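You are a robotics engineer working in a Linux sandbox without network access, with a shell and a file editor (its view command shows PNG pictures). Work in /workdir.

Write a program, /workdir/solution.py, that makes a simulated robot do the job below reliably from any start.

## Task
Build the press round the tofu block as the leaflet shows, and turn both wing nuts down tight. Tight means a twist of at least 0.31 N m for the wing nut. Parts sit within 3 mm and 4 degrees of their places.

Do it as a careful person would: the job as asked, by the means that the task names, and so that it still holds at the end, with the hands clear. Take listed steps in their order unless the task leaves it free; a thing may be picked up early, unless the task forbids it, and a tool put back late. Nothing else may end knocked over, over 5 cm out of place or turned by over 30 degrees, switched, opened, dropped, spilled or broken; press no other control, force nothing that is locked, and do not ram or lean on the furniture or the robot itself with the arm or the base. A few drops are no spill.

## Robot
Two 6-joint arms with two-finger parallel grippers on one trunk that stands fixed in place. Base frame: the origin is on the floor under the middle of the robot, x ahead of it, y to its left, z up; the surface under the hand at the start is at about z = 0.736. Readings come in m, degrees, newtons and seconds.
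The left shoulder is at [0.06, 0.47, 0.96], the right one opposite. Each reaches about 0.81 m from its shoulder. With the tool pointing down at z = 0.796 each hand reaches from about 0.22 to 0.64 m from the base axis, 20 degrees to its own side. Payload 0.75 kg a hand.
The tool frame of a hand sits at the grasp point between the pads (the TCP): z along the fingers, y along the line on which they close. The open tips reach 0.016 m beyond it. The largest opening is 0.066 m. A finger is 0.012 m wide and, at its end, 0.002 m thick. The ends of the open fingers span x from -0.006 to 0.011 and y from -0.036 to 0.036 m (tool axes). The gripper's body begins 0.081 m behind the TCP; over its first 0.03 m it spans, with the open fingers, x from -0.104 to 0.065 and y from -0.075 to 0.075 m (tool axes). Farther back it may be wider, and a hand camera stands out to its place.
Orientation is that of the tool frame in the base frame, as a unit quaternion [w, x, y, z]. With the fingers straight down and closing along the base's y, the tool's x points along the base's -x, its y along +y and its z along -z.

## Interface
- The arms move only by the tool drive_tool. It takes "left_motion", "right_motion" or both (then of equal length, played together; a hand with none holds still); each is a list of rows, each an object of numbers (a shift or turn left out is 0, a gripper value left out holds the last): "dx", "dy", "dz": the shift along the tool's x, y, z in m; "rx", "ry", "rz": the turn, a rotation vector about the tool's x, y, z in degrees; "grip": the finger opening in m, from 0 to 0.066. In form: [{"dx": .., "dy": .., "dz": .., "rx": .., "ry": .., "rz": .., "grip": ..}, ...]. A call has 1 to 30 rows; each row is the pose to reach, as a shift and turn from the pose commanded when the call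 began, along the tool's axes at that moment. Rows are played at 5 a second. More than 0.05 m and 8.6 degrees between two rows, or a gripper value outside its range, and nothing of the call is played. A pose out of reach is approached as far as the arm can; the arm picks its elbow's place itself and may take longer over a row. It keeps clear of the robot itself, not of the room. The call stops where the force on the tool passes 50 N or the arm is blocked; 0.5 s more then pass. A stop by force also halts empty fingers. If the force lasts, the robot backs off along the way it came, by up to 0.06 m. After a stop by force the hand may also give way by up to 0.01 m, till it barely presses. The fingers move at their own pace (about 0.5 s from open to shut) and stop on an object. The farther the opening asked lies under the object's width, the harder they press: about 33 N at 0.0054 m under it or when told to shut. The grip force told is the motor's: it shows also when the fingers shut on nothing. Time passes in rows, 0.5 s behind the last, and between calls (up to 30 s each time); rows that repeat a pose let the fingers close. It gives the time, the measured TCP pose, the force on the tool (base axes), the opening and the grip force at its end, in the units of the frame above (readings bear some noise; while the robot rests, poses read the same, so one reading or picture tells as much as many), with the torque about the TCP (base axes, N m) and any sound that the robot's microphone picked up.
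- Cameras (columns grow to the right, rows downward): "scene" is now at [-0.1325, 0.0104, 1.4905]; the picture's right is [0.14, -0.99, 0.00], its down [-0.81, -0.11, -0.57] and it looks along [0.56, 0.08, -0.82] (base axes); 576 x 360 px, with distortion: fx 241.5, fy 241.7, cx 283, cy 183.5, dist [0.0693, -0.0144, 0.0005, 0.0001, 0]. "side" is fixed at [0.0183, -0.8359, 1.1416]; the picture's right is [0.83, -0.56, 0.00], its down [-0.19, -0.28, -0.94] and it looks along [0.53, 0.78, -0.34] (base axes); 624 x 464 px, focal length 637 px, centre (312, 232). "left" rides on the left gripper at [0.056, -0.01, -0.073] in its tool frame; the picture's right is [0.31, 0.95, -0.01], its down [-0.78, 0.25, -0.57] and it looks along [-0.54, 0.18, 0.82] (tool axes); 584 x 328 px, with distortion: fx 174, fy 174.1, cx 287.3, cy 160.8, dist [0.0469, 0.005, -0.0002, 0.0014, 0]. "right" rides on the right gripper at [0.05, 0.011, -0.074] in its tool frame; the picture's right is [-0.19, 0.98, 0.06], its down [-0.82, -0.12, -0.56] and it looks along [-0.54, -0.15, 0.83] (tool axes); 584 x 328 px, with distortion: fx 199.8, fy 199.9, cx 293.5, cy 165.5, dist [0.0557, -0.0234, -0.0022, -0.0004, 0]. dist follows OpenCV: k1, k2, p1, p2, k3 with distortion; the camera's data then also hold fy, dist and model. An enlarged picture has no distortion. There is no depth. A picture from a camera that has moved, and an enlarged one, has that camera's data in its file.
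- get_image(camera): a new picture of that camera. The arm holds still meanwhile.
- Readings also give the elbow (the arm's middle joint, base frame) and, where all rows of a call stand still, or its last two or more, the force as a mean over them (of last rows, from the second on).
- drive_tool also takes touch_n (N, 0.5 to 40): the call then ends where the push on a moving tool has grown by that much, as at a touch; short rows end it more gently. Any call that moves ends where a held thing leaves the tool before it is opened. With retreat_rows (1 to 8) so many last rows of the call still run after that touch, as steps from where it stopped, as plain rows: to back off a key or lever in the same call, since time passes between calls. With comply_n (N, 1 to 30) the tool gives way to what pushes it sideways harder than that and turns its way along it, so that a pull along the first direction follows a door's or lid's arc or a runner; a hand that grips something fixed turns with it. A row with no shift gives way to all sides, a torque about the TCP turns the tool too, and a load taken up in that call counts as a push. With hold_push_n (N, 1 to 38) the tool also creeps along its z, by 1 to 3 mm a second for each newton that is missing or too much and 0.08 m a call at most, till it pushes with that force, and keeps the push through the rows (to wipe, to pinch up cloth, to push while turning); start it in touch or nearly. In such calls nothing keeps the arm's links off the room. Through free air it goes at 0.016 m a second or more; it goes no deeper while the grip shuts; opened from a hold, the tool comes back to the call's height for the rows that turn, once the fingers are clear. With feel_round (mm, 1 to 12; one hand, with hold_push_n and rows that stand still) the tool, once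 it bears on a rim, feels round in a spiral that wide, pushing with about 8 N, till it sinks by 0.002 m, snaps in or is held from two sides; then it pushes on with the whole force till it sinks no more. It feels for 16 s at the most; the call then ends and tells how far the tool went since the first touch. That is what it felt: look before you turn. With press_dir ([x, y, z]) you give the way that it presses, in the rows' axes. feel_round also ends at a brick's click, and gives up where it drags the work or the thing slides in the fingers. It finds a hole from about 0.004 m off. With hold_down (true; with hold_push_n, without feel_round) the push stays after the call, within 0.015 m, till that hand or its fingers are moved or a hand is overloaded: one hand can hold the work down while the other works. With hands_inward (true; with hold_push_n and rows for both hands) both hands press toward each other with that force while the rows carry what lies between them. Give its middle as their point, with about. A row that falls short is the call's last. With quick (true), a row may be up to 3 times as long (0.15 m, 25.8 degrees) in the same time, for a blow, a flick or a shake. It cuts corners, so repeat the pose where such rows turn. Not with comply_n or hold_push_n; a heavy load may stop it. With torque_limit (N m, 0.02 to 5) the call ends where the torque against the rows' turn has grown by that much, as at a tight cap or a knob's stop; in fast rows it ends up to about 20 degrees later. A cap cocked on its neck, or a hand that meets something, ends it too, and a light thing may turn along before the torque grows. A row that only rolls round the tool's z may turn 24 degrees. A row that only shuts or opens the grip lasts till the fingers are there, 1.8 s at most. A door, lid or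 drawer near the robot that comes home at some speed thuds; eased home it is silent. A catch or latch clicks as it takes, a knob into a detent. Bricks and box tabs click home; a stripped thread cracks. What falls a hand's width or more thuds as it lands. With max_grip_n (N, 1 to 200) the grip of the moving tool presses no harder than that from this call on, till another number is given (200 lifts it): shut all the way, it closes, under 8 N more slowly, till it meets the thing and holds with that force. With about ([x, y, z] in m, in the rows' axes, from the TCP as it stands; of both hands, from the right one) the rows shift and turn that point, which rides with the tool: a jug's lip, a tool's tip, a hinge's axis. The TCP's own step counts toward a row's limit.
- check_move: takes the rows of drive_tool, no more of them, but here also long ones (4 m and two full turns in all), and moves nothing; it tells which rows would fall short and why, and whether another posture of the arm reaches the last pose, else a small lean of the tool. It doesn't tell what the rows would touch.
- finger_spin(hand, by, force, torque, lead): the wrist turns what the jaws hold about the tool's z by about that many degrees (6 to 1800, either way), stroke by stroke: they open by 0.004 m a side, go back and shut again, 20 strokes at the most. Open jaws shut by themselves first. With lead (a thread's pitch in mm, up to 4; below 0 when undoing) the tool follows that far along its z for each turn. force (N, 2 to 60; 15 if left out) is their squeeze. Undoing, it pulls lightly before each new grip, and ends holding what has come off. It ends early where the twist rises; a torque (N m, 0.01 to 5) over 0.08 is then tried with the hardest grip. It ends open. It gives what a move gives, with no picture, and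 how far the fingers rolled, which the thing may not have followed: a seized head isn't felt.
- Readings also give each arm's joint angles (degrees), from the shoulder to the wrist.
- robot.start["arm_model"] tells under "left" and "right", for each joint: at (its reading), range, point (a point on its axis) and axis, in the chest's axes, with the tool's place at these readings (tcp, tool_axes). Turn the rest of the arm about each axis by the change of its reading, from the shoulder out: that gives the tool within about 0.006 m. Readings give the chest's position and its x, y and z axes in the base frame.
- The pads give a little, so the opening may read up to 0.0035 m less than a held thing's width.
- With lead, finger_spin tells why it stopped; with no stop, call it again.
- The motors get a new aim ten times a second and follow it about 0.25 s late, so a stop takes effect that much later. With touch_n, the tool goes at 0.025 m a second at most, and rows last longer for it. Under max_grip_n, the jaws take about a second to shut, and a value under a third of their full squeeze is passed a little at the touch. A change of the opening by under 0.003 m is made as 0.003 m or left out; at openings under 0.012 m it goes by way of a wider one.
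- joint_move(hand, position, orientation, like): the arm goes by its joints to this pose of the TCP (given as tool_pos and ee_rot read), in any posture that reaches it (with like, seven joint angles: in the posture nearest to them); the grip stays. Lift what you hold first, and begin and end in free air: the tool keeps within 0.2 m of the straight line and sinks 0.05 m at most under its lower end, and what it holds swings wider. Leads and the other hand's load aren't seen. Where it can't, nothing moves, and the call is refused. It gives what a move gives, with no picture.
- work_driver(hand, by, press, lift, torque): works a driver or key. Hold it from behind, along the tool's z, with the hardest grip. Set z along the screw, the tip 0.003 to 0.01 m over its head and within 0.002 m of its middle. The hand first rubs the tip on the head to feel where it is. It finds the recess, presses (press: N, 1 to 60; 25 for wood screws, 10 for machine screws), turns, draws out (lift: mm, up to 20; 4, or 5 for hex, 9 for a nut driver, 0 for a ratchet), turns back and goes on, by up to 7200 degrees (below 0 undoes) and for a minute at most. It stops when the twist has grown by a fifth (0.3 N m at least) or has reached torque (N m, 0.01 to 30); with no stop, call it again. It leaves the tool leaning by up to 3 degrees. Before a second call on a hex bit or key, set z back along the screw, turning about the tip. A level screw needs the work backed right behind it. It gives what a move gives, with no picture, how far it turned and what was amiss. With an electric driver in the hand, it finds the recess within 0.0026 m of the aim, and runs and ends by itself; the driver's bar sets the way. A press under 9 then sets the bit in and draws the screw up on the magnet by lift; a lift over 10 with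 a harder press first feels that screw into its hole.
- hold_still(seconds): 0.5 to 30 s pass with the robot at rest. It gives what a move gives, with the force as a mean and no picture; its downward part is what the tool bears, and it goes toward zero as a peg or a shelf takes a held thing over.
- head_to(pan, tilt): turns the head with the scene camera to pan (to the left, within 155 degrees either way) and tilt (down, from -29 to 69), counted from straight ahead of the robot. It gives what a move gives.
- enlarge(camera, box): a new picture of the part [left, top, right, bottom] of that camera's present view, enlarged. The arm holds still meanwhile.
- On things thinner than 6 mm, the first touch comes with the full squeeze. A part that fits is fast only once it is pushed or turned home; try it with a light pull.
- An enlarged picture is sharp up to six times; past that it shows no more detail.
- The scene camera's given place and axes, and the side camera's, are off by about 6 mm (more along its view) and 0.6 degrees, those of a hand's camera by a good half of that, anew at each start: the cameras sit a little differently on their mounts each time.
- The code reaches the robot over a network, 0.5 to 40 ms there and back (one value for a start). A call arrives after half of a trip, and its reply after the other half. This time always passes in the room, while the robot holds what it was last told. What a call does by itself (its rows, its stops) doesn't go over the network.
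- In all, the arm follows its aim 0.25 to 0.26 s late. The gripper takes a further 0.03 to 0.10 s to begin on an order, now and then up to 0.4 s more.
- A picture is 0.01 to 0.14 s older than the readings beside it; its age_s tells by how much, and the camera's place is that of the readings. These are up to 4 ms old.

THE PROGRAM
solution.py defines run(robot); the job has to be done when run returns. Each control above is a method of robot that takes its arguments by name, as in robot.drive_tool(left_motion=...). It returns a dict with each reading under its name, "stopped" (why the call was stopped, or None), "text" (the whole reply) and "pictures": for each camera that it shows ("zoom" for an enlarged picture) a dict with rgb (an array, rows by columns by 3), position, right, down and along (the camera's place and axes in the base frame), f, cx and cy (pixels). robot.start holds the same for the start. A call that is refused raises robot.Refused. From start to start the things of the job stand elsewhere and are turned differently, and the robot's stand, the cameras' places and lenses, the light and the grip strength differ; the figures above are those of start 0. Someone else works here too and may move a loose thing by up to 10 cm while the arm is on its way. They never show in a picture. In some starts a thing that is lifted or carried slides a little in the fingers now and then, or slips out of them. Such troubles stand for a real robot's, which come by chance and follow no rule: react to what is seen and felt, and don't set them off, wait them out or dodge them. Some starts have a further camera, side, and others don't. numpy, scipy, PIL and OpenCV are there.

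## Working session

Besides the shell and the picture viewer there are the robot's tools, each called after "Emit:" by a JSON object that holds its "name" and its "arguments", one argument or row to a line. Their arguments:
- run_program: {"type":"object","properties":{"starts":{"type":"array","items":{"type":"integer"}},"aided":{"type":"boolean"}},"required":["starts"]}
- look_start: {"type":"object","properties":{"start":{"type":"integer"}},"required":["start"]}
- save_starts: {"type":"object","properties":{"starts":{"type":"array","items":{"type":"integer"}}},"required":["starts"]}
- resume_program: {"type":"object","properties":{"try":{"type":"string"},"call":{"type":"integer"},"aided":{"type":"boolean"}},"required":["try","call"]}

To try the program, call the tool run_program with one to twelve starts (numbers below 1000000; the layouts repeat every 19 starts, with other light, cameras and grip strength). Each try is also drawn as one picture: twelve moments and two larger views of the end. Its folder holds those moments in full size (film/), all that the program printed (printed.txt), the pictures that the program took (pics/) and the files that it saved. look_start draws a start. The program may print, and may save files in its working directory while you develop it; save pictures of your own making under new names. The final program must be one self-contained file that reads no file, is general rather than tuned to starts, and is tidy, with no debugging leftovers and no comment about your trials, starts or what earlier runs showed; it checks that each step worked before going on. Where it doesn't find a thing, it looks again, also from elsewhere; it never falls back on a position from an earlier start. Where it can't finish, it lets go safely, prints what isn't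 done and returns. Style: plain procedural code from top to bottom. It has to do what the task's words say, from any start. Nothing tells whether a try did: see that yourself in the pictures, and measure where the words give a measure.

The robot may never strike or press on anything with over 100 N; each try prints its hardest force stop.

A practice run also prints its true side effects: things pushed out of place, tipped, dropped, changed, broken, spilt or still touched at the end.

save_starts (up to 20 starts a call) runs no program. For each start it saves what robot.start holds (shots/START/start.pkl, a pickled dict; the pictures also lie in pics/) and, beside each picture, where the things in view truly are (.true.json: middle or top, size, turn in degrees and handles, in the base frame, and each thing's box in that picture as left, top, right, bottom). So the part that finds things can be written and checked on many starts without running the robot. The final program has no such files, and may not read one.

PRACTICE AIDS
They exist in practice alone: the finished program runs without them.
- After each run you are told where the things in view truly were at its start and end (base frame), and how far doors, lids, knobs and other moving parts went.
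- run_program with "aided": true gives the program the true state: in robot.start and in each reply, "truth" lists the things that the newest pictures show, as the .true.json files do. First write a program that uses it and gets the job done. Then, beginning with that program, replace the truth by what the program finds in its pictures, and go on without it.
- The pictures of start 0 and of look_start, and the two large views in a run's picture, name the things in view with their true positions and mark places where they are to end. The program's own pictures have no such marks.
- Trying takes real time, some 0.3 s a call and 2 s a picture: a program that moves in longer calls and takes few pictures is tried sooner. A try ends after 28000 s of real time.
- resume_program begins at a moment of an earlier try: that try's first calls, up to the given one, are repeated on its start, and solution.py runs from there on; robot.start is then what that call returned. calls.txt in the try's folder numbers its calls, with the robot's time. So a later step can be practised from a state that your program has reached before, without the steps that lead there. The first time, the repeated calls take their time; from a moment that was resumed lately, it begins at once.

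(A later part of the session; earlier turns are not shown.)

```bash
cd /workdir && dmesg 2>&1 | tail -8; ps aux --sort=-rss | grep -v "\[" | head -8 | cut -c1-200; ls -la runs/045_start9/.link runs/045_start9/pics runs/044_start217 | head -50; ls runs/044_start217/pics | head -24 | tr '\n' ' '; cat devlog.py s.py
```

```text
bash: line 937: dmesg: command not found
USER       PID %CPU %MEM    VSZ   RSS TTY      STAT START   TIME COMMAND
root         1  0.7  0.3  69332 16012 ?        S<Ll Jan04  12:04 /process_api --firecracker-init --addr 0.0.0.0:2024 --max-ws-buffer-size 32768 --block-local-connections --log-vsock-port 5002 --contro
agent      451  0.0  0.1   6100  5120 ?        Ss   Jan04   0:01 bash /dev/fd/3
agent    21506  0.0  0.1   7112  4224 ?        R    18:41   0:00 ps aux --sort=-rss
agent    21509  0.0  0.0   7696  3384 ?        S    18:41   0:00 cut -c1-200
agent    21501  0.0  0.0   6100  3344 ?        S    18:41   0:00 bash /dev/fd/3
agent    21508  0.0  0.0   7696  3276 ?        S    18:41   0:00 head -8
runs/044_start217:
total 70824
drwxr-xr-x   4 agent agent   20480 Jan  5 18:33 .
drwxr-xr-x 223 agent agent   12288 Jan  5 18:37 ..
-rw-r--r--   1 agent agent   38301 Jan  1  1970 calls.txt
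-rw-r--r--   1 agent agent   20138 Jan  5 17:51 cell035.pkl
-rw-r--r--   1 agent agent   20667 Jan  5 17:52 cell072.pkl
-rw-r--r--   1 agent agent   22150 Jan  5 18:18 cell1048.pkl
-rw-r--r--   1 agent agent   22149 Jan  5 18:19 cell1074.pkl
-rw-r--r--   1 agent agent   22999 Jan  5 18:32 cell1646.pkl
-rw-r--r--   1 agent agent   21208 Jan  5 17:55 cell165.pkl
-rw-r--r--   1 agent agent   21389 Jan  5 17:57 cell236.pkl
-rw-r--r--   1 agent agent   21417 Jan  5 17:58 cell278.pkl
-rw-r--r--   1 agent agent   21458 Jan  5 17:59 cell328.pkl
-rw-r--r--   1 agent agent   21476 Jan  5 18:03 cell470.pkl
-rw-r--r--   1 agent agent   21491 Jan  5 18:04 cell523.pkl
-rw-r--r--   1 agent agent   21512 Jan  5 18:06 cell569.pkl
-rw-r--r--   1 agent agent   21537 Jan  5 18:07 cell617.pkl
-rw-r--r--   1 agent agent   21553 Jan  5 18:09 cell660.pkl
-rw-r--r--   1 agent agent   21572 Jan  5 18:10 cell704.pkl
-rw-r--r--   1 agent agent   21749 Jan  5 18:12 cell773.pkl
-rw-r--r--   1 agent agent   21767 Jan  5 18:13 cell819.pkl
-rw-r--r--   1 agent agent   21788 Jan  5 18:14 cell865.pkl
-rw-r--r--   1 agent agent   22061 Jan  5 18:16 cell954.pkl
drwxr-xr-x   2 agent agent    4096 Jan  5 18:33 film
-rw-r--r--   1 agent agent 1300884 Jan  1  1970 film.png
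-rw-r--r--   1 agent agent 6797901 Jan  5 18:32 log.pkl
-rw-r--r--   1 agent agent  134199 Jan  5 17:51 look038_0.jpg
-rw-r--r--   1 agent agent  157488 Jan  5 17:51 look038_1.jpg
-rw-r--r--   1 agent agent  148571 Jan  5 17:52 look056_0.jpg
-rw-r--r--   1 agent agent  199253 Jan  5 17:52 look056_1.jpg
-rw-r--r--   1 agent agent  151458 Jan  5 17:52 look061_0.jpg
-rw-r--r--   1 agent agent  193753 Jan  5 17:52 look061_1.jpg
-rw-r--r--   1 agent agent  141222 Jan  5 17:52 look071_0.jpg
-rw-r--r--   1 agent agent  164556 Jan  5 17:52 look071_1.jpg
-rw-r--r--   1 agent agent  149604 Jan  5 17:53 look079_0.jpg
-rw-r--r--   1 agent agent  172004 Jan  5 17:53 look079_1.jpg
-rw-r--r--   1 agent agent  110083 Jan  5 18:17 look1005_0.jpg
-rw-r--r--   1 agent agent  107675 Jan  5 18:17 look1005_1.jpg
-rw-r--r--   1 agent agent  156978 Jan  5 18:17 look1005_2.jpg
-rw-r--r--   1 agent agent  128732 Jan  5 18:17 look1009_0.jpg
-rw-r--r--   1 agent agent  139527 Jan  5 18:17 look1009_1.jpg
-rw-r--r--   1 agent agent  173006 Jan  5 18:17 look1009_2.jpg
-rw-r--r--   1 agent agent  129954 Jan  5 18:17 look1013_0.jpg
-rw-r--r--   1 agent agent  139123 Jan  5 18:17 look1013_1.jpg
-rw-r--r--   1 agent agent  170606 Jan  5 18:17 look1013_2.jpg
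-rw-r--r--   1 agent agent  134120 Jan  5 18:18 look1041_0.jpg
-rw-r--r--   1 agent agent  142703 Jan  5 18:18 look1041_1.jpg
-rw-r--r--   1 agent agent  177852 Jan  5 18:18 look1041_2.jpg
-rw-r--r--   1 agent agent  136697 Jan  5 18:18 look1046_0.jpg
000_left.json 000_left.png 000_right.json 000_right.png 000_scene.json 000_scene.png 000_side.json 000_side.png 006_scene.json 006_scene.png 007_zoom.json 007_zoom.png 008_zoom.json 008_zoom.png 009_zoom.json 009_zoom.png 012_left.json 012_left.png 014_left.json 014_left.png 017_left.json 017_left.png 019_left.json 019_left.png import pickle, time
np.set_printoptions(suppress=True, linewidth=200, precision=1)
U6=np.r_[[MM]*3,[DEG]*3]
class Log:
    def __init__(s, robot):
        s.robot=robot; s.start=robot.start; s.Refused=robot.Refused; s.n=globals().get('CALL',0); s.last=None
        s.f=open('log.pkl','wb'); s.rec('start',{},robot.start)
    def rec(s,name,kw,r):
        r=dict(r); r['n']=s.n; r['pictures']={k:{a:b for a,b in v.items() if a!='rgb'} for k,v in r.get('pictures',{}).items()}
        pickle.dump((name,kw,r),s.f); s.f.flush()
    def __getattr__(s,name):
        if name.startswith('__'): raise AttributeError(name)
        def f(**kw):
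            s.n+=1
            r=getattr(s.robot,name)(**kw); s.rec(name,kw,r)
            if 'time' in r: s.last=r
            if r.get('stopped'): print('  [%d] STOP'%s.n,name,r['stopped'])
            snd=[k+': '+str(v) for k,v in r.items() if 'sound' in k.lower() or 'heard' in k.lower() or 'out of reach' in k]
            if snd: print('  [%d]'%s.n,snd)
            return r
        return f
import zlib, base64, builtins
_OUT=open('out.txt','w')
def print(*a): builtins.print(*a,file=_OUT,flush=True)
def say(*a): print(*a); builtins.print(*a)
_fit_hand=fit_hand; ROB=[None]; _make_view=make_view
def make_view(picture,grey,pose,*a):
    v=_make_view(picture,grey,pose,*a); v['rgb']=undistorted(picture,pose)[0].clip(0,255).astype(np.uint8); return v
def _overlay(view,bodies,others):
    im=cv2.resize(view['rgb'],None,fx=2,fy=2,interpolation=cv2.INTER_CUBIC)
    s=visible_samples(view,list(bodies),list(others)+view.get('hiding',[]),5)
    for p,c in zip(s['pixel'],s['crease']):
        q=((p+0.5)*2-0.5).round().astype(int)
        im[max(q[1],0):q[1]+2,max(q[0],0):q[0]+2]=(0,255,255) if c else (255,0,255)
    return im
def fit_hand(arm,own,other,bodies,freedoms,others=()):
    P=true_pose(arm,own[0]['joints']); r=_fit_hand(arm,own,other,bodies,freedoms,others)
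    if freedoms:
        n=ROB[0].n; t=freedoms[-1]['members'][0]
        for i,v in enumerate(own+other): cv2.imwrite('look%03d_%d.jpg'%(n,i),_overlay(v,bodies,others)[...,::-1])
        print('  [%d] look'%n,t['kind'],'m %.2f/%d'%(t['match'],t['seen']),'views',*['%.2f'%v['match'] for v in own+other],'hand',(difference(P,r[0])/U6).round(1),'moved',(freedoms[-1]['basis']@freedoms[-1]['amount']/U6).round(1))
    return r
KIND={'tofu block':'tofu','narrow side board':'narrow side','wide end board':'wide end','wide side board':'wide side','narrow end board':'narrow end','pressing plate':'plate','cross bar':'bar','press collar':'collar','wing nut':'nut'}
def truth(cell,out=None):
    if 'truth' not in cell['robot'].start: return
    T=cell['robot'].get_image(camera='scene')['truth']; b=[t for t in T if t['name']=='press base']
    if not b: return
    B=inverse(level_pose(np.r_[b[0]['centre'][:2],b[0]['foot_top_z'][0]],b[0]['yaw']*DEG)); r=[]
    for t in T:
        k=KIND.get(t['name']); p=carry_points(B,np.r_[t['centre'][:2],t['foot_top_z'][0]])
        if k and abs(p[0])<.135 and abs(p[1])<.075:
            d,pl=min((((p-np.array(pl[:3])*cell['size'])/MM,pl) for pl in STEPS[k][0]),key=lambda d:length(d[0])); a=wrap(t['yaw']-b[0]['yaw']-pl[3],180)*(k not in('nut','collar'))
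            r.append(''.join(w[0] for w in k.split())+(' %.1f'%length(d) if length(d)<2.3 and abs(a)<3 else ' !(%.1f %.1f %.1f %.0f)'%(*d,a)))
    (out or print)('   TRUE yaw',b[0]['yaw'],*r)
def save(cell):
    truth(cell)
    c={k:v for k,v in cell.items() if k not in('robot','shapes','press view')}; sh=[p.pop('shape') for p in cell['parts']]
    c['sizes']=[s['size'] for s in sh]
    open('cell%03d.pkl'%cell['robot'].n,'wb').write(pickle.dumps(c)); print('  checkpoint',cell['robot'].n)
    for p,s in zip(cell['parts'],sh): p['shape']=s
def reshape(cell):
    cell['shapes']=part_shapes(cell['size'])
    for p,s in zip(cell['parts'],cell['sizes']): p['shape']=finished(dish_shape(),s) if p['kind']=='dish' else cell['shapes'][p['kind']]
_new_cell=new_cell; CELL=[None]
def new_cell(robot):
    if 'STATE' in globals():
        cell,pics=pickle.loads(zlib.decompress(base64.b64decode(STATE))); cell['robot']=robot; reshape(cell); cell.setdefault('rebuilt',False)
        robot.start=dict(robot.start,pictures={k:dict(v,rgb=np.zeros(v['rgb'],np.uint8)) for k,v in pics.items()})
    else: cell=_new_cell(robot)
    CELL[0]=cell; return cell
def begin(robot):
    robot=ROB[0]=Log(robot); cell=new_cell(robot)
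    if not cell['fixtures']: survey(cell,0); save(cell)
    return cell
_tg=tumbled_guesses
def tumbled_guesses(views,shape,middle,known):
    open('near%03d.pkl'%ROB[0].n,'wb').write(zlib.compress(pickle.dumps(([{k:(x.astype(np.float16) if k in('tones','paints') else x) for k,x in v.items()} for v in views],shape,middle,known)),1)); _tg.views=views
    return _tg(views,shape,middle,known)
_fn=find_near
def find_near(cell,kind,spot):
    r=_fn(cell,kind,spot); print('  [%d] NEAR'%ROB[0].n,kind,spot/MM,r)
    if r:
        for i,v in enumerate(_tg.views): cv2.imwrite('near%03d_%d.jpg'%(ROB[0].n,i),_overlay(v,cell['parts'][-1:],cell['parts'][:-1])[...,::-1])
    return r
def gd(g):
    P=g['pose']; z=P[:3,2]; return 'at %s tilt %.0f lean %.0f w%.0f o%.0f'%((carry_points(P,[.0027,0,.016])/MM).round(),np.arctan2(z[0],-z[2])/DEG,np.arcsin(z[1])/DEG,g['width']/MM,g['opening']/MM)
T0=time.time(); _do_step=do_step; _run=run
def do_step(cell,*a):
    if time.time()-T0>5400: raise RuntimeError("dev time")
    _do_step(cell,*a); save(cell)
def run(robot):
    import traceback
    ROB[0]=Log(robot)
    try: _run(ROB[0]); truth(CELL[0],say)
    except Exception as e: print(traceback.format_exc()); say('EXC',repr(e)[:200])
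    T=[l for l in open('out.txt') if l.startswith(('Trouble','Not done','The press'))]
    say('built',len(CELL[0]['built']),'real %.0f'%(time.time()-T0),*[l.strip()[:70] for l in T[-7:]])
```

```bash
cd /workdir
cat > /tmp/mon.sh <<'EOF'
for i in $(seq 1 150); do echo "$(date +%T) $(free -m | awk '/Mem/{print $3,$7}') $(ps -u agent -o rss=,time=,comm= | awk '/python/{n++; s+=$1; if($1>m)m=$1; t=$2} END{print n,s/1024,m/1024,t}')"; sleep 5; done > /tmp/mon.txt
EOF
nohup bash /tmp/mon.sh >/dev/null 2>&1 &
echo started
```

```text
started
```

Emit:
{"name": "run_program", "arguments": {
  "starts": [28,29,30,31,32,33,34,35,36,37]
}}

```text
start 28: the program ran to its end; ended at 2284 s after 1517 calls; force stops 0; side effects: none; picture: runs/046_start28/film.png
truly, at the start (base frame, m): press base middle [0.473, -0.066, 0.811], turned -100.0 degrees; tofu block middle [0.639, -0.119, 0.765], turned 64.0 degrees; narrow side board middle [0.404, 0.199, 0.751], turned -106.0 degrees; narrow side board middle [0.521, 0.208, 0.751], turned -76.0 degrees; wide end board middle [0.505, -0.254, 0.761], turned 13.0 degrees; wide end board middle [0.575, -0.31, 0.761], turned 4.0 degrees; wide side board middle [0.586, 0.183, 0.761], turned -92.0 degrees; wide side board middle [0.663, 0.199, 0.761], turned -91.0 degrees; narrow end board middle [0.529, -0.358, 0.751], turned -7.0 degrees; narrow end board middle [0.425, -0.433, 0.751], turned 20.0 degrees; pressing plate middle [0.691, -0.297, 0.758], turned -81.0 degrees; cross bar middle [0.7, 0.166, 0.75], turned -93.0 degrees; press collar middle [0.474, 0.365, 0.746], turned -130.0 degrees; press collar middle [0.533, 0.391, 0.746], turned -71.0 degrees; wing nut middle [0.568, -0.505, 0.751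], turned -86.0 degrees; wing nut middle [0.704, -0.447, 0.751], turned -43.0 degrees
truly, at the end (base frame, m): press base middle [0.352, -0.033, 0.811], turned -89.0 degrees; tofu block middle [0.352, -0.034, 0.787], turned 91.0 degrees; narrow side board middle [0.316, -0.034, 0.773], turned 91.0 degrees; narrow side board middle [0.387, -0.032, 0.773], turned -89.0 degrees; wide end board middle [0.35, 0.035, 0.783], turned -179.0 degrees; wide end board middle [0.353, -0.102, 0.783], turned -179.0 degrees; wide side board middle [0.387, -0.033, 0.804], turned -89.0 degrees; wide side board middle [0.316, -0.035, 0.804], turned -89.0 degrees; narrow end board middle [0.35, 0.035, 0.814], turned 1.0 degrees; narrow end board middle [0.353, -0.102, 0.814], turned 1.0 degrees; pressing plate middle [0.352, -0.032, 0.825], turned -89.0 degrees; cross bar middle [0.352, -0.032, 0.851], turned -89.0 degrees; press collar middle [0.353, -0.137, 0.866], turned -104.0 degrees; press collar middle [0.349, 0.072, 0.866], turned -134.0 degrees; wing nut middle [0.354, -0.138, 0.881], turned 176.0 degrees; wing nut middle [0.349, 0.071, 0.881], turned 164.0 degrees
Trouble: the plate has been moved.
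The press is built and both nuts are tight.

start 29: the program ran to its end; ended at 172 s after 89 calls; force stops 0; side effects: none; picture: runs/046_start29/film.png
truly, at the start (base frame, m): press base middle [0.472, -0.052, 0.817], turned -98.0 degrees; tofu block middle [0.672, -0.08, 0.768], turned 94.0 degrees; narrow side board middle [0.422, 0.201, 0.753], turned -109.0 degrees; narrow side board middle [0.48, 0.222, 0.753], turned -90.0 degrees; wide end board middle [0.471, -0.232, 0.764], turned 9.0 degrees; wide end board middle [0.466, -0.267, 0.764], turned 2.0 degrees; wide side board middle [0.557, 0.189, 0.764], turned -62.0 degrees; wide side board middle [0.635, 0.194, 0.764], turned -90.0 degrees; narrow end board middle [0.562, -0.327, 0.753], turned -8.0 degrees; narrow end board middle [0.435, -0.393, 0.753], turned 15.0 degrees; pressing plate middle [0.684, -0.242, 0.761], turned -84.0 degrees; cross bar middle [0.696, 0.25, 0.752], turned -82.0 degrees; press collar middle [0.578, 0.349, 0.748], turned -81.0 degrees; press collar middle [0.549, 0.432, 0.748], turned -125.0 degrees; wing nut middle [0.577, -0.407, 0.753], turned -70.0 degrees; wing nut middle [0.677, -0.363, 0.753], turned -103.0 degrees
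truly, at the end (base frame, m): press base middle [0.349, -0.035, 0.817], turned -90.0 degrees; tofu block middle [0.672, -0.08, 0.768], turned 94.0 degrees; narrow side board middle [0.422, 0.201, 0.753], turned -109.0 degrees; narrow side board middle [0.48, 0.222, 0.753], turned -90.0 degrees; wide end board middle [0.471, -0.232, 0.764], turned 9.0 degrees; wide end board middle [0.466, -0.267, 0.764], turned 2.0 degrees; wide side board middle [0.557, 0.189, 0.764], turned -62.0 degrees; wide side board middle [0.635, 0.194, 0.764], turned -90.0 degrees; narrow end board middle [0.562, -0.327, 0.753], turned -8.0 degrees; narrow end board middle [0.435, -0.393, 0.753], turned 15.0 degrees; pressing plate middle [0.684, -0.242, 0.761], turned -84.0 degrees; cross bar middle [0.696, 0.25, 0.752], turned -82.0 degrees; press collar middle [0.578, 0.349, 0.748], turned -81.0 degrees; press collar middle [0.549, 0.432, 0.748], turned -125.0 degrees; wing nut middle [0.577, -0.407, 0.753], turned -70.0 degrees; wing nut middle [0.677, -0.363, 0.753], turned -103.0 degrees
Trouble: the dish has shifted.
Trouble: no tofu is found where a hand can take it.
Trouble: no tofu is found where a hand can take it.
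Trouble: no tofu is found where a hand can take it.
Trouble: no tofu is found where a hand can take it.
Trouble: no tofu is found where a hand can take it.
Not done: tofu, narrow side, wide end, wide side, narrow end, plate, bar, collar, nut, tightening.

start 30: the program ran to its end; ended at 2102 s after 1483 calls; force stops 0; side effects: none; picture: runs/046_start30/film.png
truly, at the start (base frame, m): press base middle [0.487, -0.076, 0.811], turned -106.0 degrees; tofu block middle [0.631, -0.133, 0.767], turned 77.0 degrees; narrow side board middle [0.451, 0.185, 0.753], turned -70.0 degrees; narrow side board middle [0.549, 0.197, 0.753], turned -96.0 degrees; wide end board middle [0.48, -0.263, 0.762], turned 25.0 degrees; wide end board middle [0.531, -0.353, 0.762], turned -1.0 degrees; wide side board middle [0.575, 0.149, 0.762], turned -100.0 degrees; wide side board middle [0.633, 0.177, 0.762], turned -100.0 degrees; narrow end board middle [0.451, -0.389, 0.753], turned 7.0 degrees; narrow end board middle [0.575, -0.442, 0.753], turned -26.0 degrees; pressing plate middle [0.655, -0.294, 0.76], turned -97.0 degrees; cross bar middle [0.692, 0.117, 0.752], turned -85.0 degrees; press collar middle [0.541, 0.324, 0.748], turned -72.0 degrees; press collar middle [0.646, 0.312, 0.748], turned -84.0 degrees; wing nut middle [0.537, -0.52, 0.753], turned -63.0 degrees; wing nut middle [0.637, -0.416, 0.753], turned -85.0 degrees
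truly, at the end (base frame, m): press base middle [0.355, -0.031, 0.811], turned -92.0 degrees; tofu block middle [0.355, -0.03, 0.788], turned 88.0 degrees; narrow side board middle [0.39, -0.033, 0.774], turned -92.0 degrees; narrow side board middle [0.321, -0.03, 0.774], turned -92.0 degrees; wide end board middle [0.353, -0.097, 0.784], turned 178.0 degrees; wide end board middle [0.357, 0.035, 0.784], turned 178.0 degrees; wide side board middle [0.39, -0.032, 0.804], turned -92.0 degrees; wide side board middle [0.321, -0.029, 0.804], turned -92.0 degrees; narrow end board middle [0.353, -0.097, 0.814], turned -2.0 degrees; narrow end board middle [0.358, 0.035, 0.814], turned -2.0 degrees; pressing plate middle [0.356, -0.03, 0.825], turned -92.0 degrees; cross bar middle [0.356, -0.031, 0.85], turned -92.0 degrees; press collar middle [0.359, 0.071, 0.864], turned -145.0 degrees; press collar middle [0.352, -0.132, 0.864], turned -60.0 degrees; wing nut middle [0.351, -0.133, 0.879], turned -76.0 degrees; wing nut middle [0.358, 0.071, 0.879], turned -66.0 degrees
The press is built and both nuts are tight.

start 31: the program ran to its end; ended at 2140 s after 1455 calls; force stops 0; side effects: none; picture: runs/046_start31/film.png
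truly, at the start (base frame, m): press base middle [0.484, -0.07, 0.817], turned -88.0 degrees; tofu block middle [0.681, -0.057, 0.77], turned -89.0 degrees; narrow side board middle [0.362, 0.139, 0.755], turned -93.0 degrees; narrow side board middle [0.423, 0.211, 0.755], turned -67.0 degrees; wide end board middle [0.489, -0.255, 0.765], turned 2.0 degrees; wide end board middle [0.523, -0.296, 0.765], turned -1.0 degrees; wide side board middle [0.578, 0.206, 0.765], turned -101.0 degrees; wide side board middle [0.632, 0.17, 0.765], turned -98.0 degrees; narrow end board middle [0.499, -0.333, 0.755], turned 10.0 degrees; narrow end board middle [0.461, -0.436, 0.755], turned 20.0 degrees; pressing plate middle [0.694, -0.305, 0.762], turned -94.0 degrees; cross bar middle [0.703, 0.191, 0.754], turned -105.0 degrees; press collar middle [0.471, 0.354, 0.75], turned -102.0 degrees; press collar middle [0.54, 0.36, 0.75], turned -84.0 degrees; wing nut middle [0.565, -0.482, 0.755], turned -55.0 degrees; wing nut middle [0.675, -0.426, 0.755], turned -66.0 degrees
truly, at the end (base frame, m): press base middle [0.357, -0.031, 0.817], turned -90.0 degrees; tofu block middle [0.357, -0.031, 0.793], turned -90.0 degrees; narrow side board middle [0.32, -0.03, 0.778], turned 90.0 degrees; narrow side board middle [0.394, -0.031, 0.778], turned -90.0 degrees; wide end board middle [0.357, -0.101, 0.789], turned 180.0 degrees; wide end board middle [0.357, 0.04, 0.789], turned 180.0 degrees; wide side board middle [0.32, -0.03, 0.81], turned -90.0 degrees; wide side board middle [0.394, -0.03, 0.81], turned -90.0 degrees; narrow end board middle [0.357, 0.041, 0.82], turned 180.0 degrees; narrow end board middle [0.357, -0.101, 0.82], turned 180.0 degrees; pressing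 plate middle [0.356, -0.032, 0.832], turned -90.0 degrees; cross bar middle [0.356, -0.032, 0.859], turned -90.0 degrees; press collar middle [0.358, 0.077, 0.874], turned 164.0 degrees; press collar middle [0.356, -0.14, 0.874], turned 176.0 degrees; wing nut middle [0.356, -0.14, 0.889], turned -60.0 degrees; wing nut middle [0.357, 0.077, 0.89], turned -50.0 degrees
The press is built and both nuts are tight.

start 32: the program ran to its end; ended at 1998 s after 1421 calls; force stops 0; side effects: none; picture: runs/046_start32/film.png
truly, at the start (base frame, m): press base middle [0.489, -0.04, 0.813], turned -99.0 degrees; tofu block middle [0.704, -0.099, 0.771], turned 97.0 degrees; narrow side board middle [0.369, 0.066, 0.757], turned -61.0 degrees; narrow side board middle [0.48, 0.195, 0.757], turned -125.0 degrees; wide end board middle [0.597, -0.202, 0.767], turned 16.0 degrees; wide end board middle [0.425, -0.282, 0.767], turned 0.0 degrees; wide side board middle [0.573, 0.209, 0.767], turned -80.0 degrees; wide side board middle [0.607, 0.206, 0.767], turned -78.0 degrees; narrow end board middle [0.511, -0.334, 0.757], turned -13.0 degrees; narrow end board middle [0.44, -0.232, 0.757], turned 1.0 degrees; pressing plate middle [0.709, -0.248, 0.764], turned -101.0 degrees; cross bar middle [0.672, 0.166, 0.756], turned -96.0 degrees; press collar middle [0.679, 0.321, 0.753], turned -76.0 degrees; press collar middle [0.492, 0.37, 0.753], turned -61.0 degrees; wing nut middle [0.516, -0.444, 0.757], turned -43.0 degrees; wing nut middle [0.636, -0.356, 0.757], turned -78.0 degrees
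truly, at the end (base frame, m): press base middle [0.346, -0.029, 0.813], turned -96.0 degrees; tofu block middle [0.347, -0.028, 0.791], turned 84.0 degrees; narrow side board middle [0.313, -0.025, 0.778], turned -96.0 degrees; narrow side board middle [0.379, -0.032, 0.778], turned -96.0 degrees; wide end board middle [0.353, 0.034, 0.787], turned -6.0 degrees; wide end board middle [0.34, -0.091, 0.787], turned -6.0 degrees; wide side board middle [0.313, -0.026, 0.806], turned -96.0 degrees; wide side board middle [0.379, -0.032, 0.806], turned -96.0 degrees; narrow end board middle [0.353, 0.034, 0.816], turned -6.0 degrees; narrow end board middle [0.34, -0.092, 0.816], turned -6.0 degrees; pressing plate middle [0.347, -0.029, 0.826], turned -96.0 degrees; cross bar middle [0.347, -0.029, 0.85], turned -96.0 degrees; press collar middle [0.336, -0.125, 0.863], turned -146.0 degrees; press collar middle [0.356, 0.068, 0.863], turned -125.0 degrees; wing nut middle [0.336, -0.125, 0.877], turned 154.0 degrees; wing nut middle [0.356, 0.068, 0.877], turned 163.0 degrees
Trouble: stopped in row 7 (right hand): the held thing left the tool; the commanded pose is now the measured one.
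Trouble: the dish can't be put back.
Trouble: the dish can't be put back.
Trouble: the dish can't be put back.
Not done: the dish is not back in its place.

start 33: the program ran to its end; ended at 2374 s after 1569 calls; force stops 0; side effects: none; picture: runs/046_start33/film.png
truly, at the start (base frame, m): press base middle [0.503, -0.085, 0.809], turned -89.0 degrees; tofu block middle [0.658, -0.088, 0.761], turned 99.0 degrees; narrow side board middle [0.466, 0.182, 0.747], turned -103.0 degrees; narrow side board middle [0.509, 0.193, 0.747], turned -104.0 degrees; wide end board middle [0.532, -0.276, 0.757], turned -20.0 degrees; wide end board middle [0.47, -0.309, 0.757], turned 5.0 degrees; wide side board middle [0.579, 0.168, 0.757], turned -82.0 degrees; wide side board middle [0.627, 0.13, 0.757], turned -87.0 degrees; narrow end board middle [0.439, -0.354, 0.747], turned -13.0 degrees; narrow end board middle [0.439, -0.437, 0.747], turned -1.0 degrees; pressing plate middle [0.663, -0.263, 0.754], turned -67.0 degrees; cross bar middle [0.691, 0.197, 0.746], turned -92.0 degrees; press collar middle [0.546, 0.327, 0.741], turned -69.0 degrees; press collar middle [0.646, 0.322, 0.741], turned -122.0 degrees; wing nut middle [0.545, -0.476, 0.747], turned -14.0 degrees; wing nut middle [0.691, -0.433, 0.747], turned -57.0 degrees
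truly, at the end (base frame, m): press base middle [0.352, -0.035, 0.809], turned -94.0 degrees; tofu block middle [0.352, -0.036, 0.784], turned 85.0 degrees; narrow side board middle [0.316, -0.031, 0.77], turned -94.0 degrees; narrow side board middle [0.389, -0.037, 0.77], turned -94.0 degrees; wide end board middle [0.347, -0.105, 0.78], turned -4.0 degrees; wide end board middle [0.358, 0.036, 0.78], turned 176.0 degrees; wide side board middle [0.39, -0.037, 0.801], turned -94.0 degrees; wide side board middle [0.316, -0.032, 0.801], turned -94.0 degrees; narrow end board middle [0.359, 0.036, 0.812], turned 176.0 degrees; narrow end board middle [0.348, -0.105, 0.812], turned -4.0 degrees; pressing plate middle [0.353, -0.036, 0.822], turned -94.0 degrees; cross bar middle [0.354, -0.036, 0.849], turned -95.0 degrees; press collar middle [0.361, 0.073, 0.864], turned 100.0 degrees; press collar middle [0.345, -0.142, 0.864], turned 105.0 degrees; wing nut middle [0.344, -0.143, 0.879], turned 145.0 degrees; wing nut middle [0.361, 0.073, 0.88], turned 39.0 degrees
Trouble: the collar is not where it was.
The press is built and both nuts are tight.

start 34: the program ran to its end; ended at 2478 s after 1751 calls; force stops 0; side effects: none; picture: runs/046_start34/film.png
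truly, at the start (base frame, m): press base middle [0.479, -0.063, 0.801], turned -94.0 degrees; tofu block middle [0.68, -0.123, 0.76], turned 95.0 degrees; narrow side board middle [0.438, 0.195, 0.747], turned -115.0 degrees; narrow side board middle [0.498, 0.249, 0.747], turned -86.0 degrees; wide end board middle [0.502, -0.238, 0.756], turned 21.0 degrees; wide end board middle [0.503, -0.289, 0.756], turned -1.0 degrees; wide side board middle [0.566, 0.225, 0.756], turned -87.0 degrees; wide side board middle [0.636, 0.138, 0.756], turned -98.0 degrees; narrow end board middle [0.582, -0.366, 0.747], turned -3.0 degrees; narrow end board middle [0.589, -0.434, 0.747], turned -17.0 degrees; pressing plate middle [0.617, -0.245, 0.753], turned -67.0 degrees; cross bar middle [0.678, 0.102, 0.746], turned -104.0 degrees; press collar middle [0.653, 0.259, 0.742], turned -126.0 degrees; press collar middle [0.536, 0.358, 0.742], turned -131.0 degrees; wing nut middle [0.457, -0.452, 0.747], turned -88.0 degrees; wing nut middle [0.517, -0.454, 0.747], turned -89.0 degrees
truly, at the end (base frame, m): press base middle [0.335, -0.006, 0.801], turned -120.0 degrees; tofu block middle [0.334, -0.007, 0.78], turned 60.0 degrees; narrow side board middle [0.364, -0.022, 0.767], turned -119.0 degrees; narrow side board middle [0.308, 0.01, 0.767], turned -119.0 degrees; wide end board middle [0.366, 0.048, 0.776], turned -29.0 degrees; wide end board middle [0.306, -0.06, 0.776], turned -29.0 degrees; wide side board middle [0.308, 0.01, 0.795], turned -119.0 degrees; wide side board middle [0.364, -0.022, 0.795], turned -119.0 degrees; narrow end board middle [0.366, 0.048, 0.804], turned -29.0 degrees; narrow end board middle [0.306, -0.06, 0.804], turned 151.0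 degrees; pressing plate middle [0.336, -0.005, 0.814], turned -120.0 degrees; cross bar middle [0.335, -0.005, 0.838], turned -120.0 degrees; press collar middle [0.288, -0.088, 0.851], turned 152.0 degrees; press collar middle [0.383, 0.078, 0.851], turned -163.0 degrees; wing nut middle [0.383, 0.077, 0.865], turned -145.0 degrees; wing nut middle [0.288, -0.088, 0.865], turned -132.0 degrees
Trouble: stopped in row 3 (right hand): the held thing left the tool; the commanded pose is now the measured one.
Trouble: stopped in row 6 (right hand): the held thing left the tool; the commanded pose is now the measured one.
Trouble: the wide side has shifted.
The press is built and both nuts are tight.

start 35: the program ran to its end; ended at 2408 s after 1604 calls; force stops 0; side effects: none; picture: runs/046_start35/film.png
truly, at the start (base frame, m): press base middle [0.524, -0.008, 0.813], turned -100.0 degrees; tofu block middle [0.668, -0.251, 0.767], turned -80.0 degrees; narrow side board middle [0.371, 0.094, 0.753], turned -110.0 degrees; narrow side board middle [0.487, 0.238, 0.753], turned -82.0 degrees; wide end board middle [0.48, -0.213, 0.763], turned 20.0 degrees; wide end board middle [0.439, -0.283, 0.763], turned 13.0 degrees; wide side board middle [0.569, 0.233, 0.763], turned -99.0 degrees; wide side board middle [0.629, 0.221, 0.763], turned -94.0 degrees; narrow end board middle [0.514, -0.345, 0.753], turned -11.0 degrees; narrow end board middle [0.436, -0.4, 0.753], turned 7.0 degrees; pressing plate middle [0.656, -0.037, 0.76], turned 85.0 degrees; cross bar middle [0.711, 0.218, 0.752], turned -92.0 degrees; press collar middle [0.434, 0.365, 0.748], turned -94.0 degrees; press collar middle [0.472, 0.407, 0.748], turned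 -83.0 degrees; wing nut middle [0.532, -0.486, 0.753], turned -84.0 degrees; wing nut middle [0.747, -0.407, 0.753], turned -39.0 degrees
truly, at the end (base frame, m): press base middle [0.348, -0.032, 0.813], turned -91.0 degrees; tofu block middle [0.348, -0.032, 0.79], turned -92.0 degrees; narrow side board middle [0.313, -0.031, 0.776], turned -91.0 degrees; narrow side board middle [0.384, -0.032, 0.776], turned -91.0 degrees; wide end board middle [0.35, 0.037, 0.786], turned 179.0 degrees; wide end board middle [0.347, -0.099, 0.786], turned 179.0 degrees; wide side board middle [0.313, -0.031, 0.806], turned -91.0 degrees; wide side board middle [0.384, -0.032, 0.806], turned -91.0 degrees; narrow end board middle [0.35, 0.037, 0.816], turned -1.0 degrees; narrow end board middle [0.347, -0.099, 0.816], turned -1.0 degrees; pressing plate middle [0.349, -0.03, 0.827], turned 89.0 degrees; cross bar middle [0.349, -0.03, 0.854], turned -91.0 degrees; press collar middle [0.345, -0.135, 0.868], turned 100.0 degrees; press collar middle [0.35, 0.074, 0.868], turned -79.0 degrees; wing nut middle [0.345, -0.136, 0.883], turned 68.0 degrees; wing nut middle [0.35, 0.073, 0.883], turned 62.0 degrees
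Trouble: the narrow end sits badly in the fingers.
Trouble: the narrow end is not where it was.
Trouble: the plate has shifted.
The press is built and both nuts are tight.

start 36: the program ran to its end; ended at 2056 s after 1388 calls; force stops 0; side effects: none; picture: runs/046_start36/film.png
truly, at the start (base frame, m): press base middle [0.475, 0.032, 0.8], turned -85.0 degrees; tofu block middle [0.651, 0.041, 0.756], turned -67.0 degrees; narrow side board middle [0.291, 0.254, 0.742], turned -112.0 degrees; narrow side board middle [0.409, 0.34, 0.742], turned -76.0 degrees; wide end board middle [0.486, -0.129, 0.752], turned -8.0 degrees; wide end board middle [0.506, -0.17, 0.752], turned -10.0 degrees; wide side board middle [0.536, 0.285, 0.752], turned -84.0 degrees; wide side board middle [0.571, 0.301, 0.752], turned -87.0 degrees; narrow end board middle [0.52, -0.231, 0.742], turned 2.0 degrees; narrow end board middle [0.46, -0.299, 0.742], turned 19.0 degrees; pressing plate middle [0.687, -0.12, 0.749], turned -110.0 degrees; cross bar middle [0.638, 0.287, 0.741], turned -92.0 degrees; press collar middle [0.475, 0.412, 0.737], turned -40.0 degrees; press collar middle [0.573, 0.5, 0.737], turned -73.0 degrees; wing nut middle [0.49, -0.358, 0.742], turned -72.0 degrees; wing nut middle [0.726, -0.326, 0.742], turned -87.0 degrees
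truly, at the end (base frame, m): press base middle [0.351, -0.031, 0.8], turned -93.0 degrees; tofu block middle [0.351, -0.03, 0.778], turned -94.0 degrees; narrow side board middle [0.386, -0.033, 0.764], turned -93.0 degrees; narrow side board middle [0.316, -0.03, 0.764], turned 87.0 degrees; wide end board middle [0.354, 0.035, 0.774], turned -3.0 degrees; wide end board middle [0.348, -0.098, 0.774], turned -2.0 degrees; wide side board middle [0.316, -0.03, 0.794], turned -93.0 degrees; wide side board middle [0.386, -0.033, 0.794], turned -93.0 degrees; narrow end board middle [0.354, 0.035, 0.803], turned -3.0 degrees; narrow end board middle [0.348, -0.098, 0.803], turned -3.0 degrees; pressing plate middle [0.349, -0.03, 0.814], turned -93.0 degrees; cross bar middle [0.351, -0.031, 0.84], turned -93.0 degrees; press collar middle [0.345, -0.133, 0.854], turned 158.0 degrees; press collar middle [0.356, 0.071, 0.854], turned 15.0 degrees; wing nut middle [0.345, -0.134, 0.869], turned -37.0 degrees; wing nut middle [0.357, 0.071, 0.869], turned -42.0 degrees
Trouble: the narrow side has been moved.
Trouble: the plate has shifted.
Trouble: the nut is not seen in the fingers.
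The press is built and both nuts are tight.

start 37: the program ran to its end; ended at 2442 s after 1556 calls; force stops 0; side effects: none; picture: runs/046_start37/film.png
truly, at the start (base frame, m): press base middle [0.504, -0.075, 0.811], turned -98.0 degrees; tofu block middle [0.644, -0.12, 0.766], turned -99.0 degrees; narrow side board middle [0.449, 0.214, 0.752], turned -58.0 degrees; narrow side board middle [0.52, 0.191, 0.752], turned -76.0 degrees; wide end board middle [0.473, -0.25, 0.762], turned -14.0 degrees; wide end board middle [0.462, -0.305, 0.762], turned 14.0 degrees; wide side board middle [0.584, 0.208, 0.762], turned -89.0 degrees; wide side board middle [0.622, 0.135, 0.762], turned -92.0 degrees; narrow end board middle [0.434, -0.36, 0.752], turned -14.0 degrees; narrow end board middle [0.53, -0.434, 0.752], turned 2.0 degrees; pressing plate middle [0.634, -0.306, 0.759], turned -88.0 degrees; cross bar middle [0.669, 0.189, 0.751], turned -86.0 degrees; press collar middle [0.455, 0.341, 0.747], turned -78.0 degrees; press collar middle [0.586, 0.333, 0.747], turned -130.0 degrees; wing nut middle [0.594, -0.477, 0.752], turned -77.0 degrees; wing nut middle [0.691, -0.467, 0.752], turned -23.0 degrees
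truly, at the end (base frame, m): press base middle [0.348, -0.032, 0.811], turned -96.0 degrees; tofu block middle [0.348, -0.032, 0.788], turned -96.0 degrees; narrow side board middle [0.384, -0.037, 0.774], turned 84.0 degrees; narrow side board middle [0.314, -0.029, 0.774], turned -96.0 degrees; wide end board middle [0.356, 0.034, 0.784], turned 174.0 degrees; wide end board middle [0.342, -0.099, 0.784], turned 174.0 degrees; wide side board middle [0.384, -0.036, 0.804], turned -96.0 degrees; wide side board middle [0.314, -0.028, 0.804], turned -96.0 degrees; narrow end board middle [0.355, 0.035, 0.814], turned 174.0 degrees; narrow end board middle [0.342, -0.099, 0.814], turned -6.0 degrees; pressing plate middle [0.349, -0.031, 0.825], turned -96.0 degrees; cross bar middle [0.349, -0.032, 0.851], turned -96.0 degrees; press collar middle [0.337, -0.134, 0.865], turned 179.0 degrees; press collar middle [0.361, 0.07, 0.865], turned -69.0 degrees; wing nut middle [0.337, -0.135, 0.88], turned 153.0 degrees; wing nut middle [0.36, 0.071, 0.88], turned 155.0 degrees
Trouble: stopped in row 9 (left hand): the held thing left the tool; the commanded pose is now the measured one.
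Trouble: the wide side has slid in the fingers.
The press is built and both nuts are tight.
```

View /workdir/runs/046_start29/film.png

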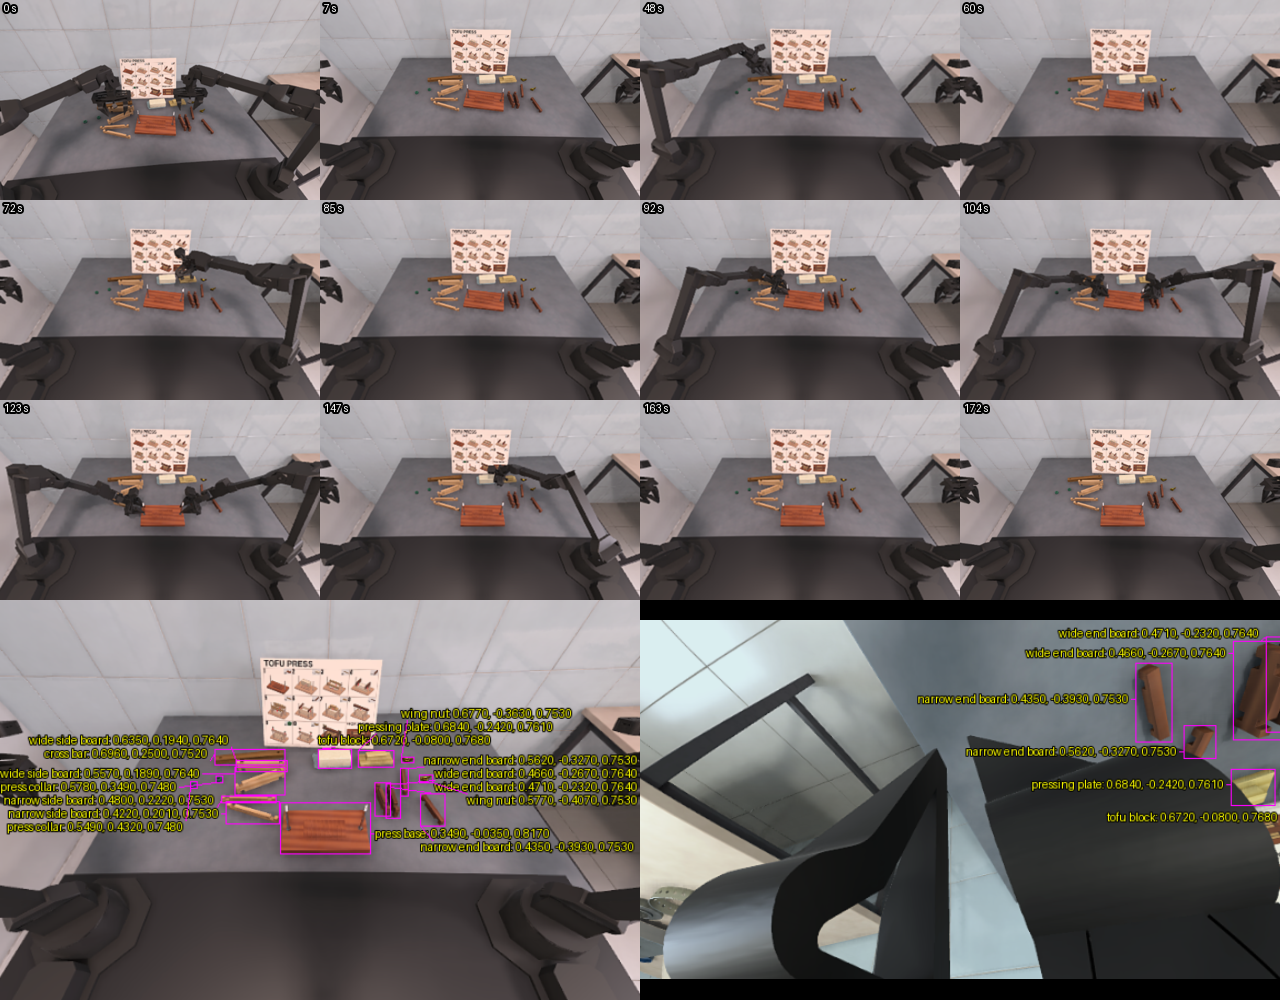

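View /workdir/runs/046_start32/film.png

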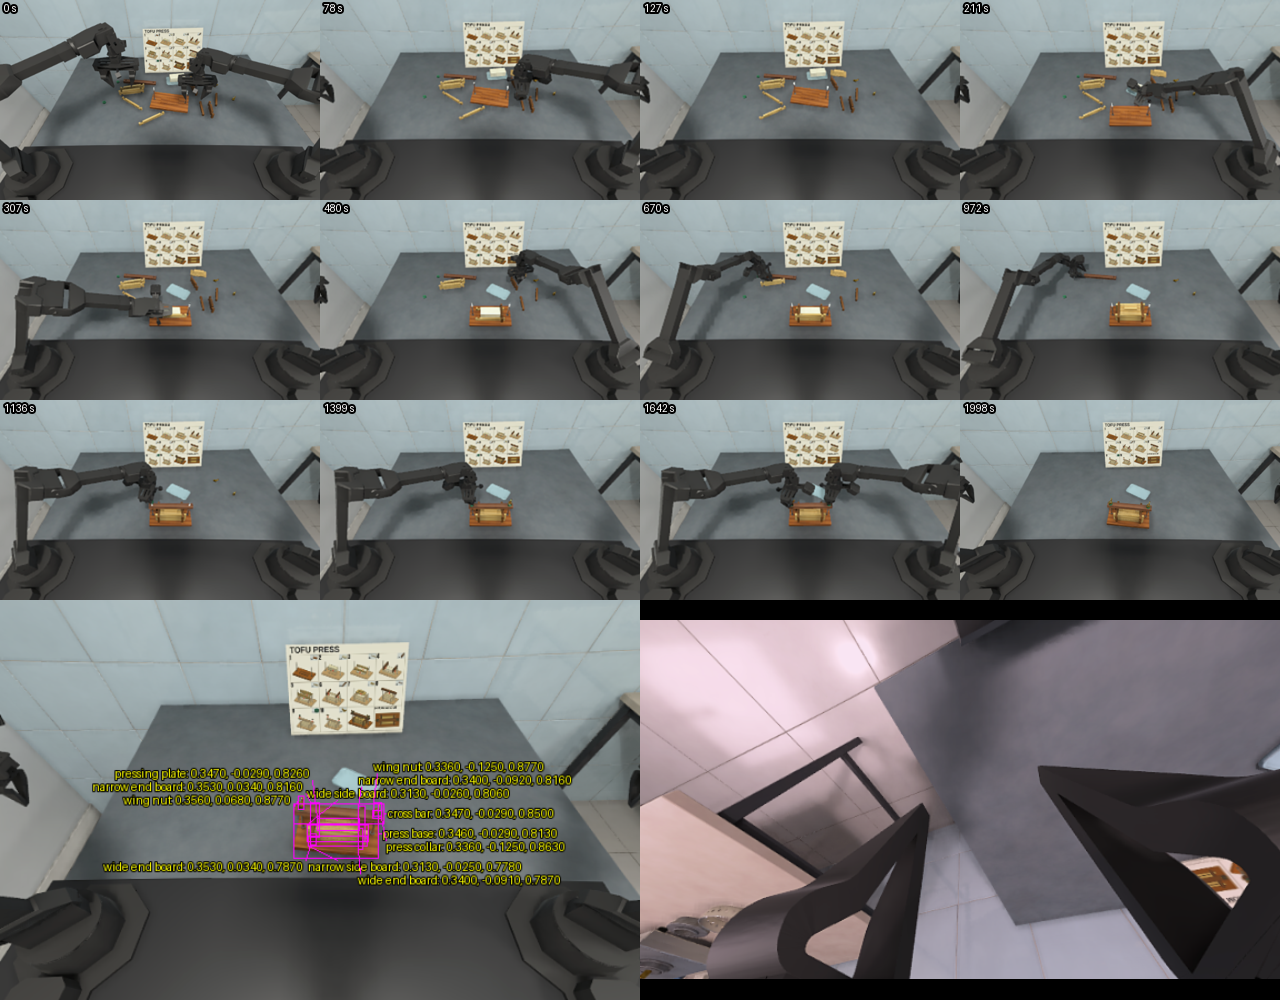

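```bash
cd /workdir; sed -n '1,200p' /tmp/mon.txt | awk 'NR%8==0' | head -12
```

```text
18:42:12 432 3551  0 0 
18:42:53 1304 2680 16 1322.48 177.414 00:00:01
18:43:34 1668 2315 20 1828.08 177.809 00:00:04
18:44:15 1668 2316 20 1844.99 177.879 00:00:12
18:44:56 1690 2293 20 1853.04 178.098 00:00:20
18:45:37 1706 2278 20 1867.39 178.098 00:00:28
18:46:18 1863 2121 20 2027.7 227.973 00:00:40
18:46:59 2121 1863 20 2245.15 306.914 00:00:51
18:47:39 2010 1974 20 2123.3 268.594 00:00:54
18:48:20 1969 2015 20 2111.69 276.289 00:01:02
18:49:00 1898 2085 20 2047.45 226.473 00:01:04
18:49:40 1878 2106 18 1983.36 251.758 00:01:12
```

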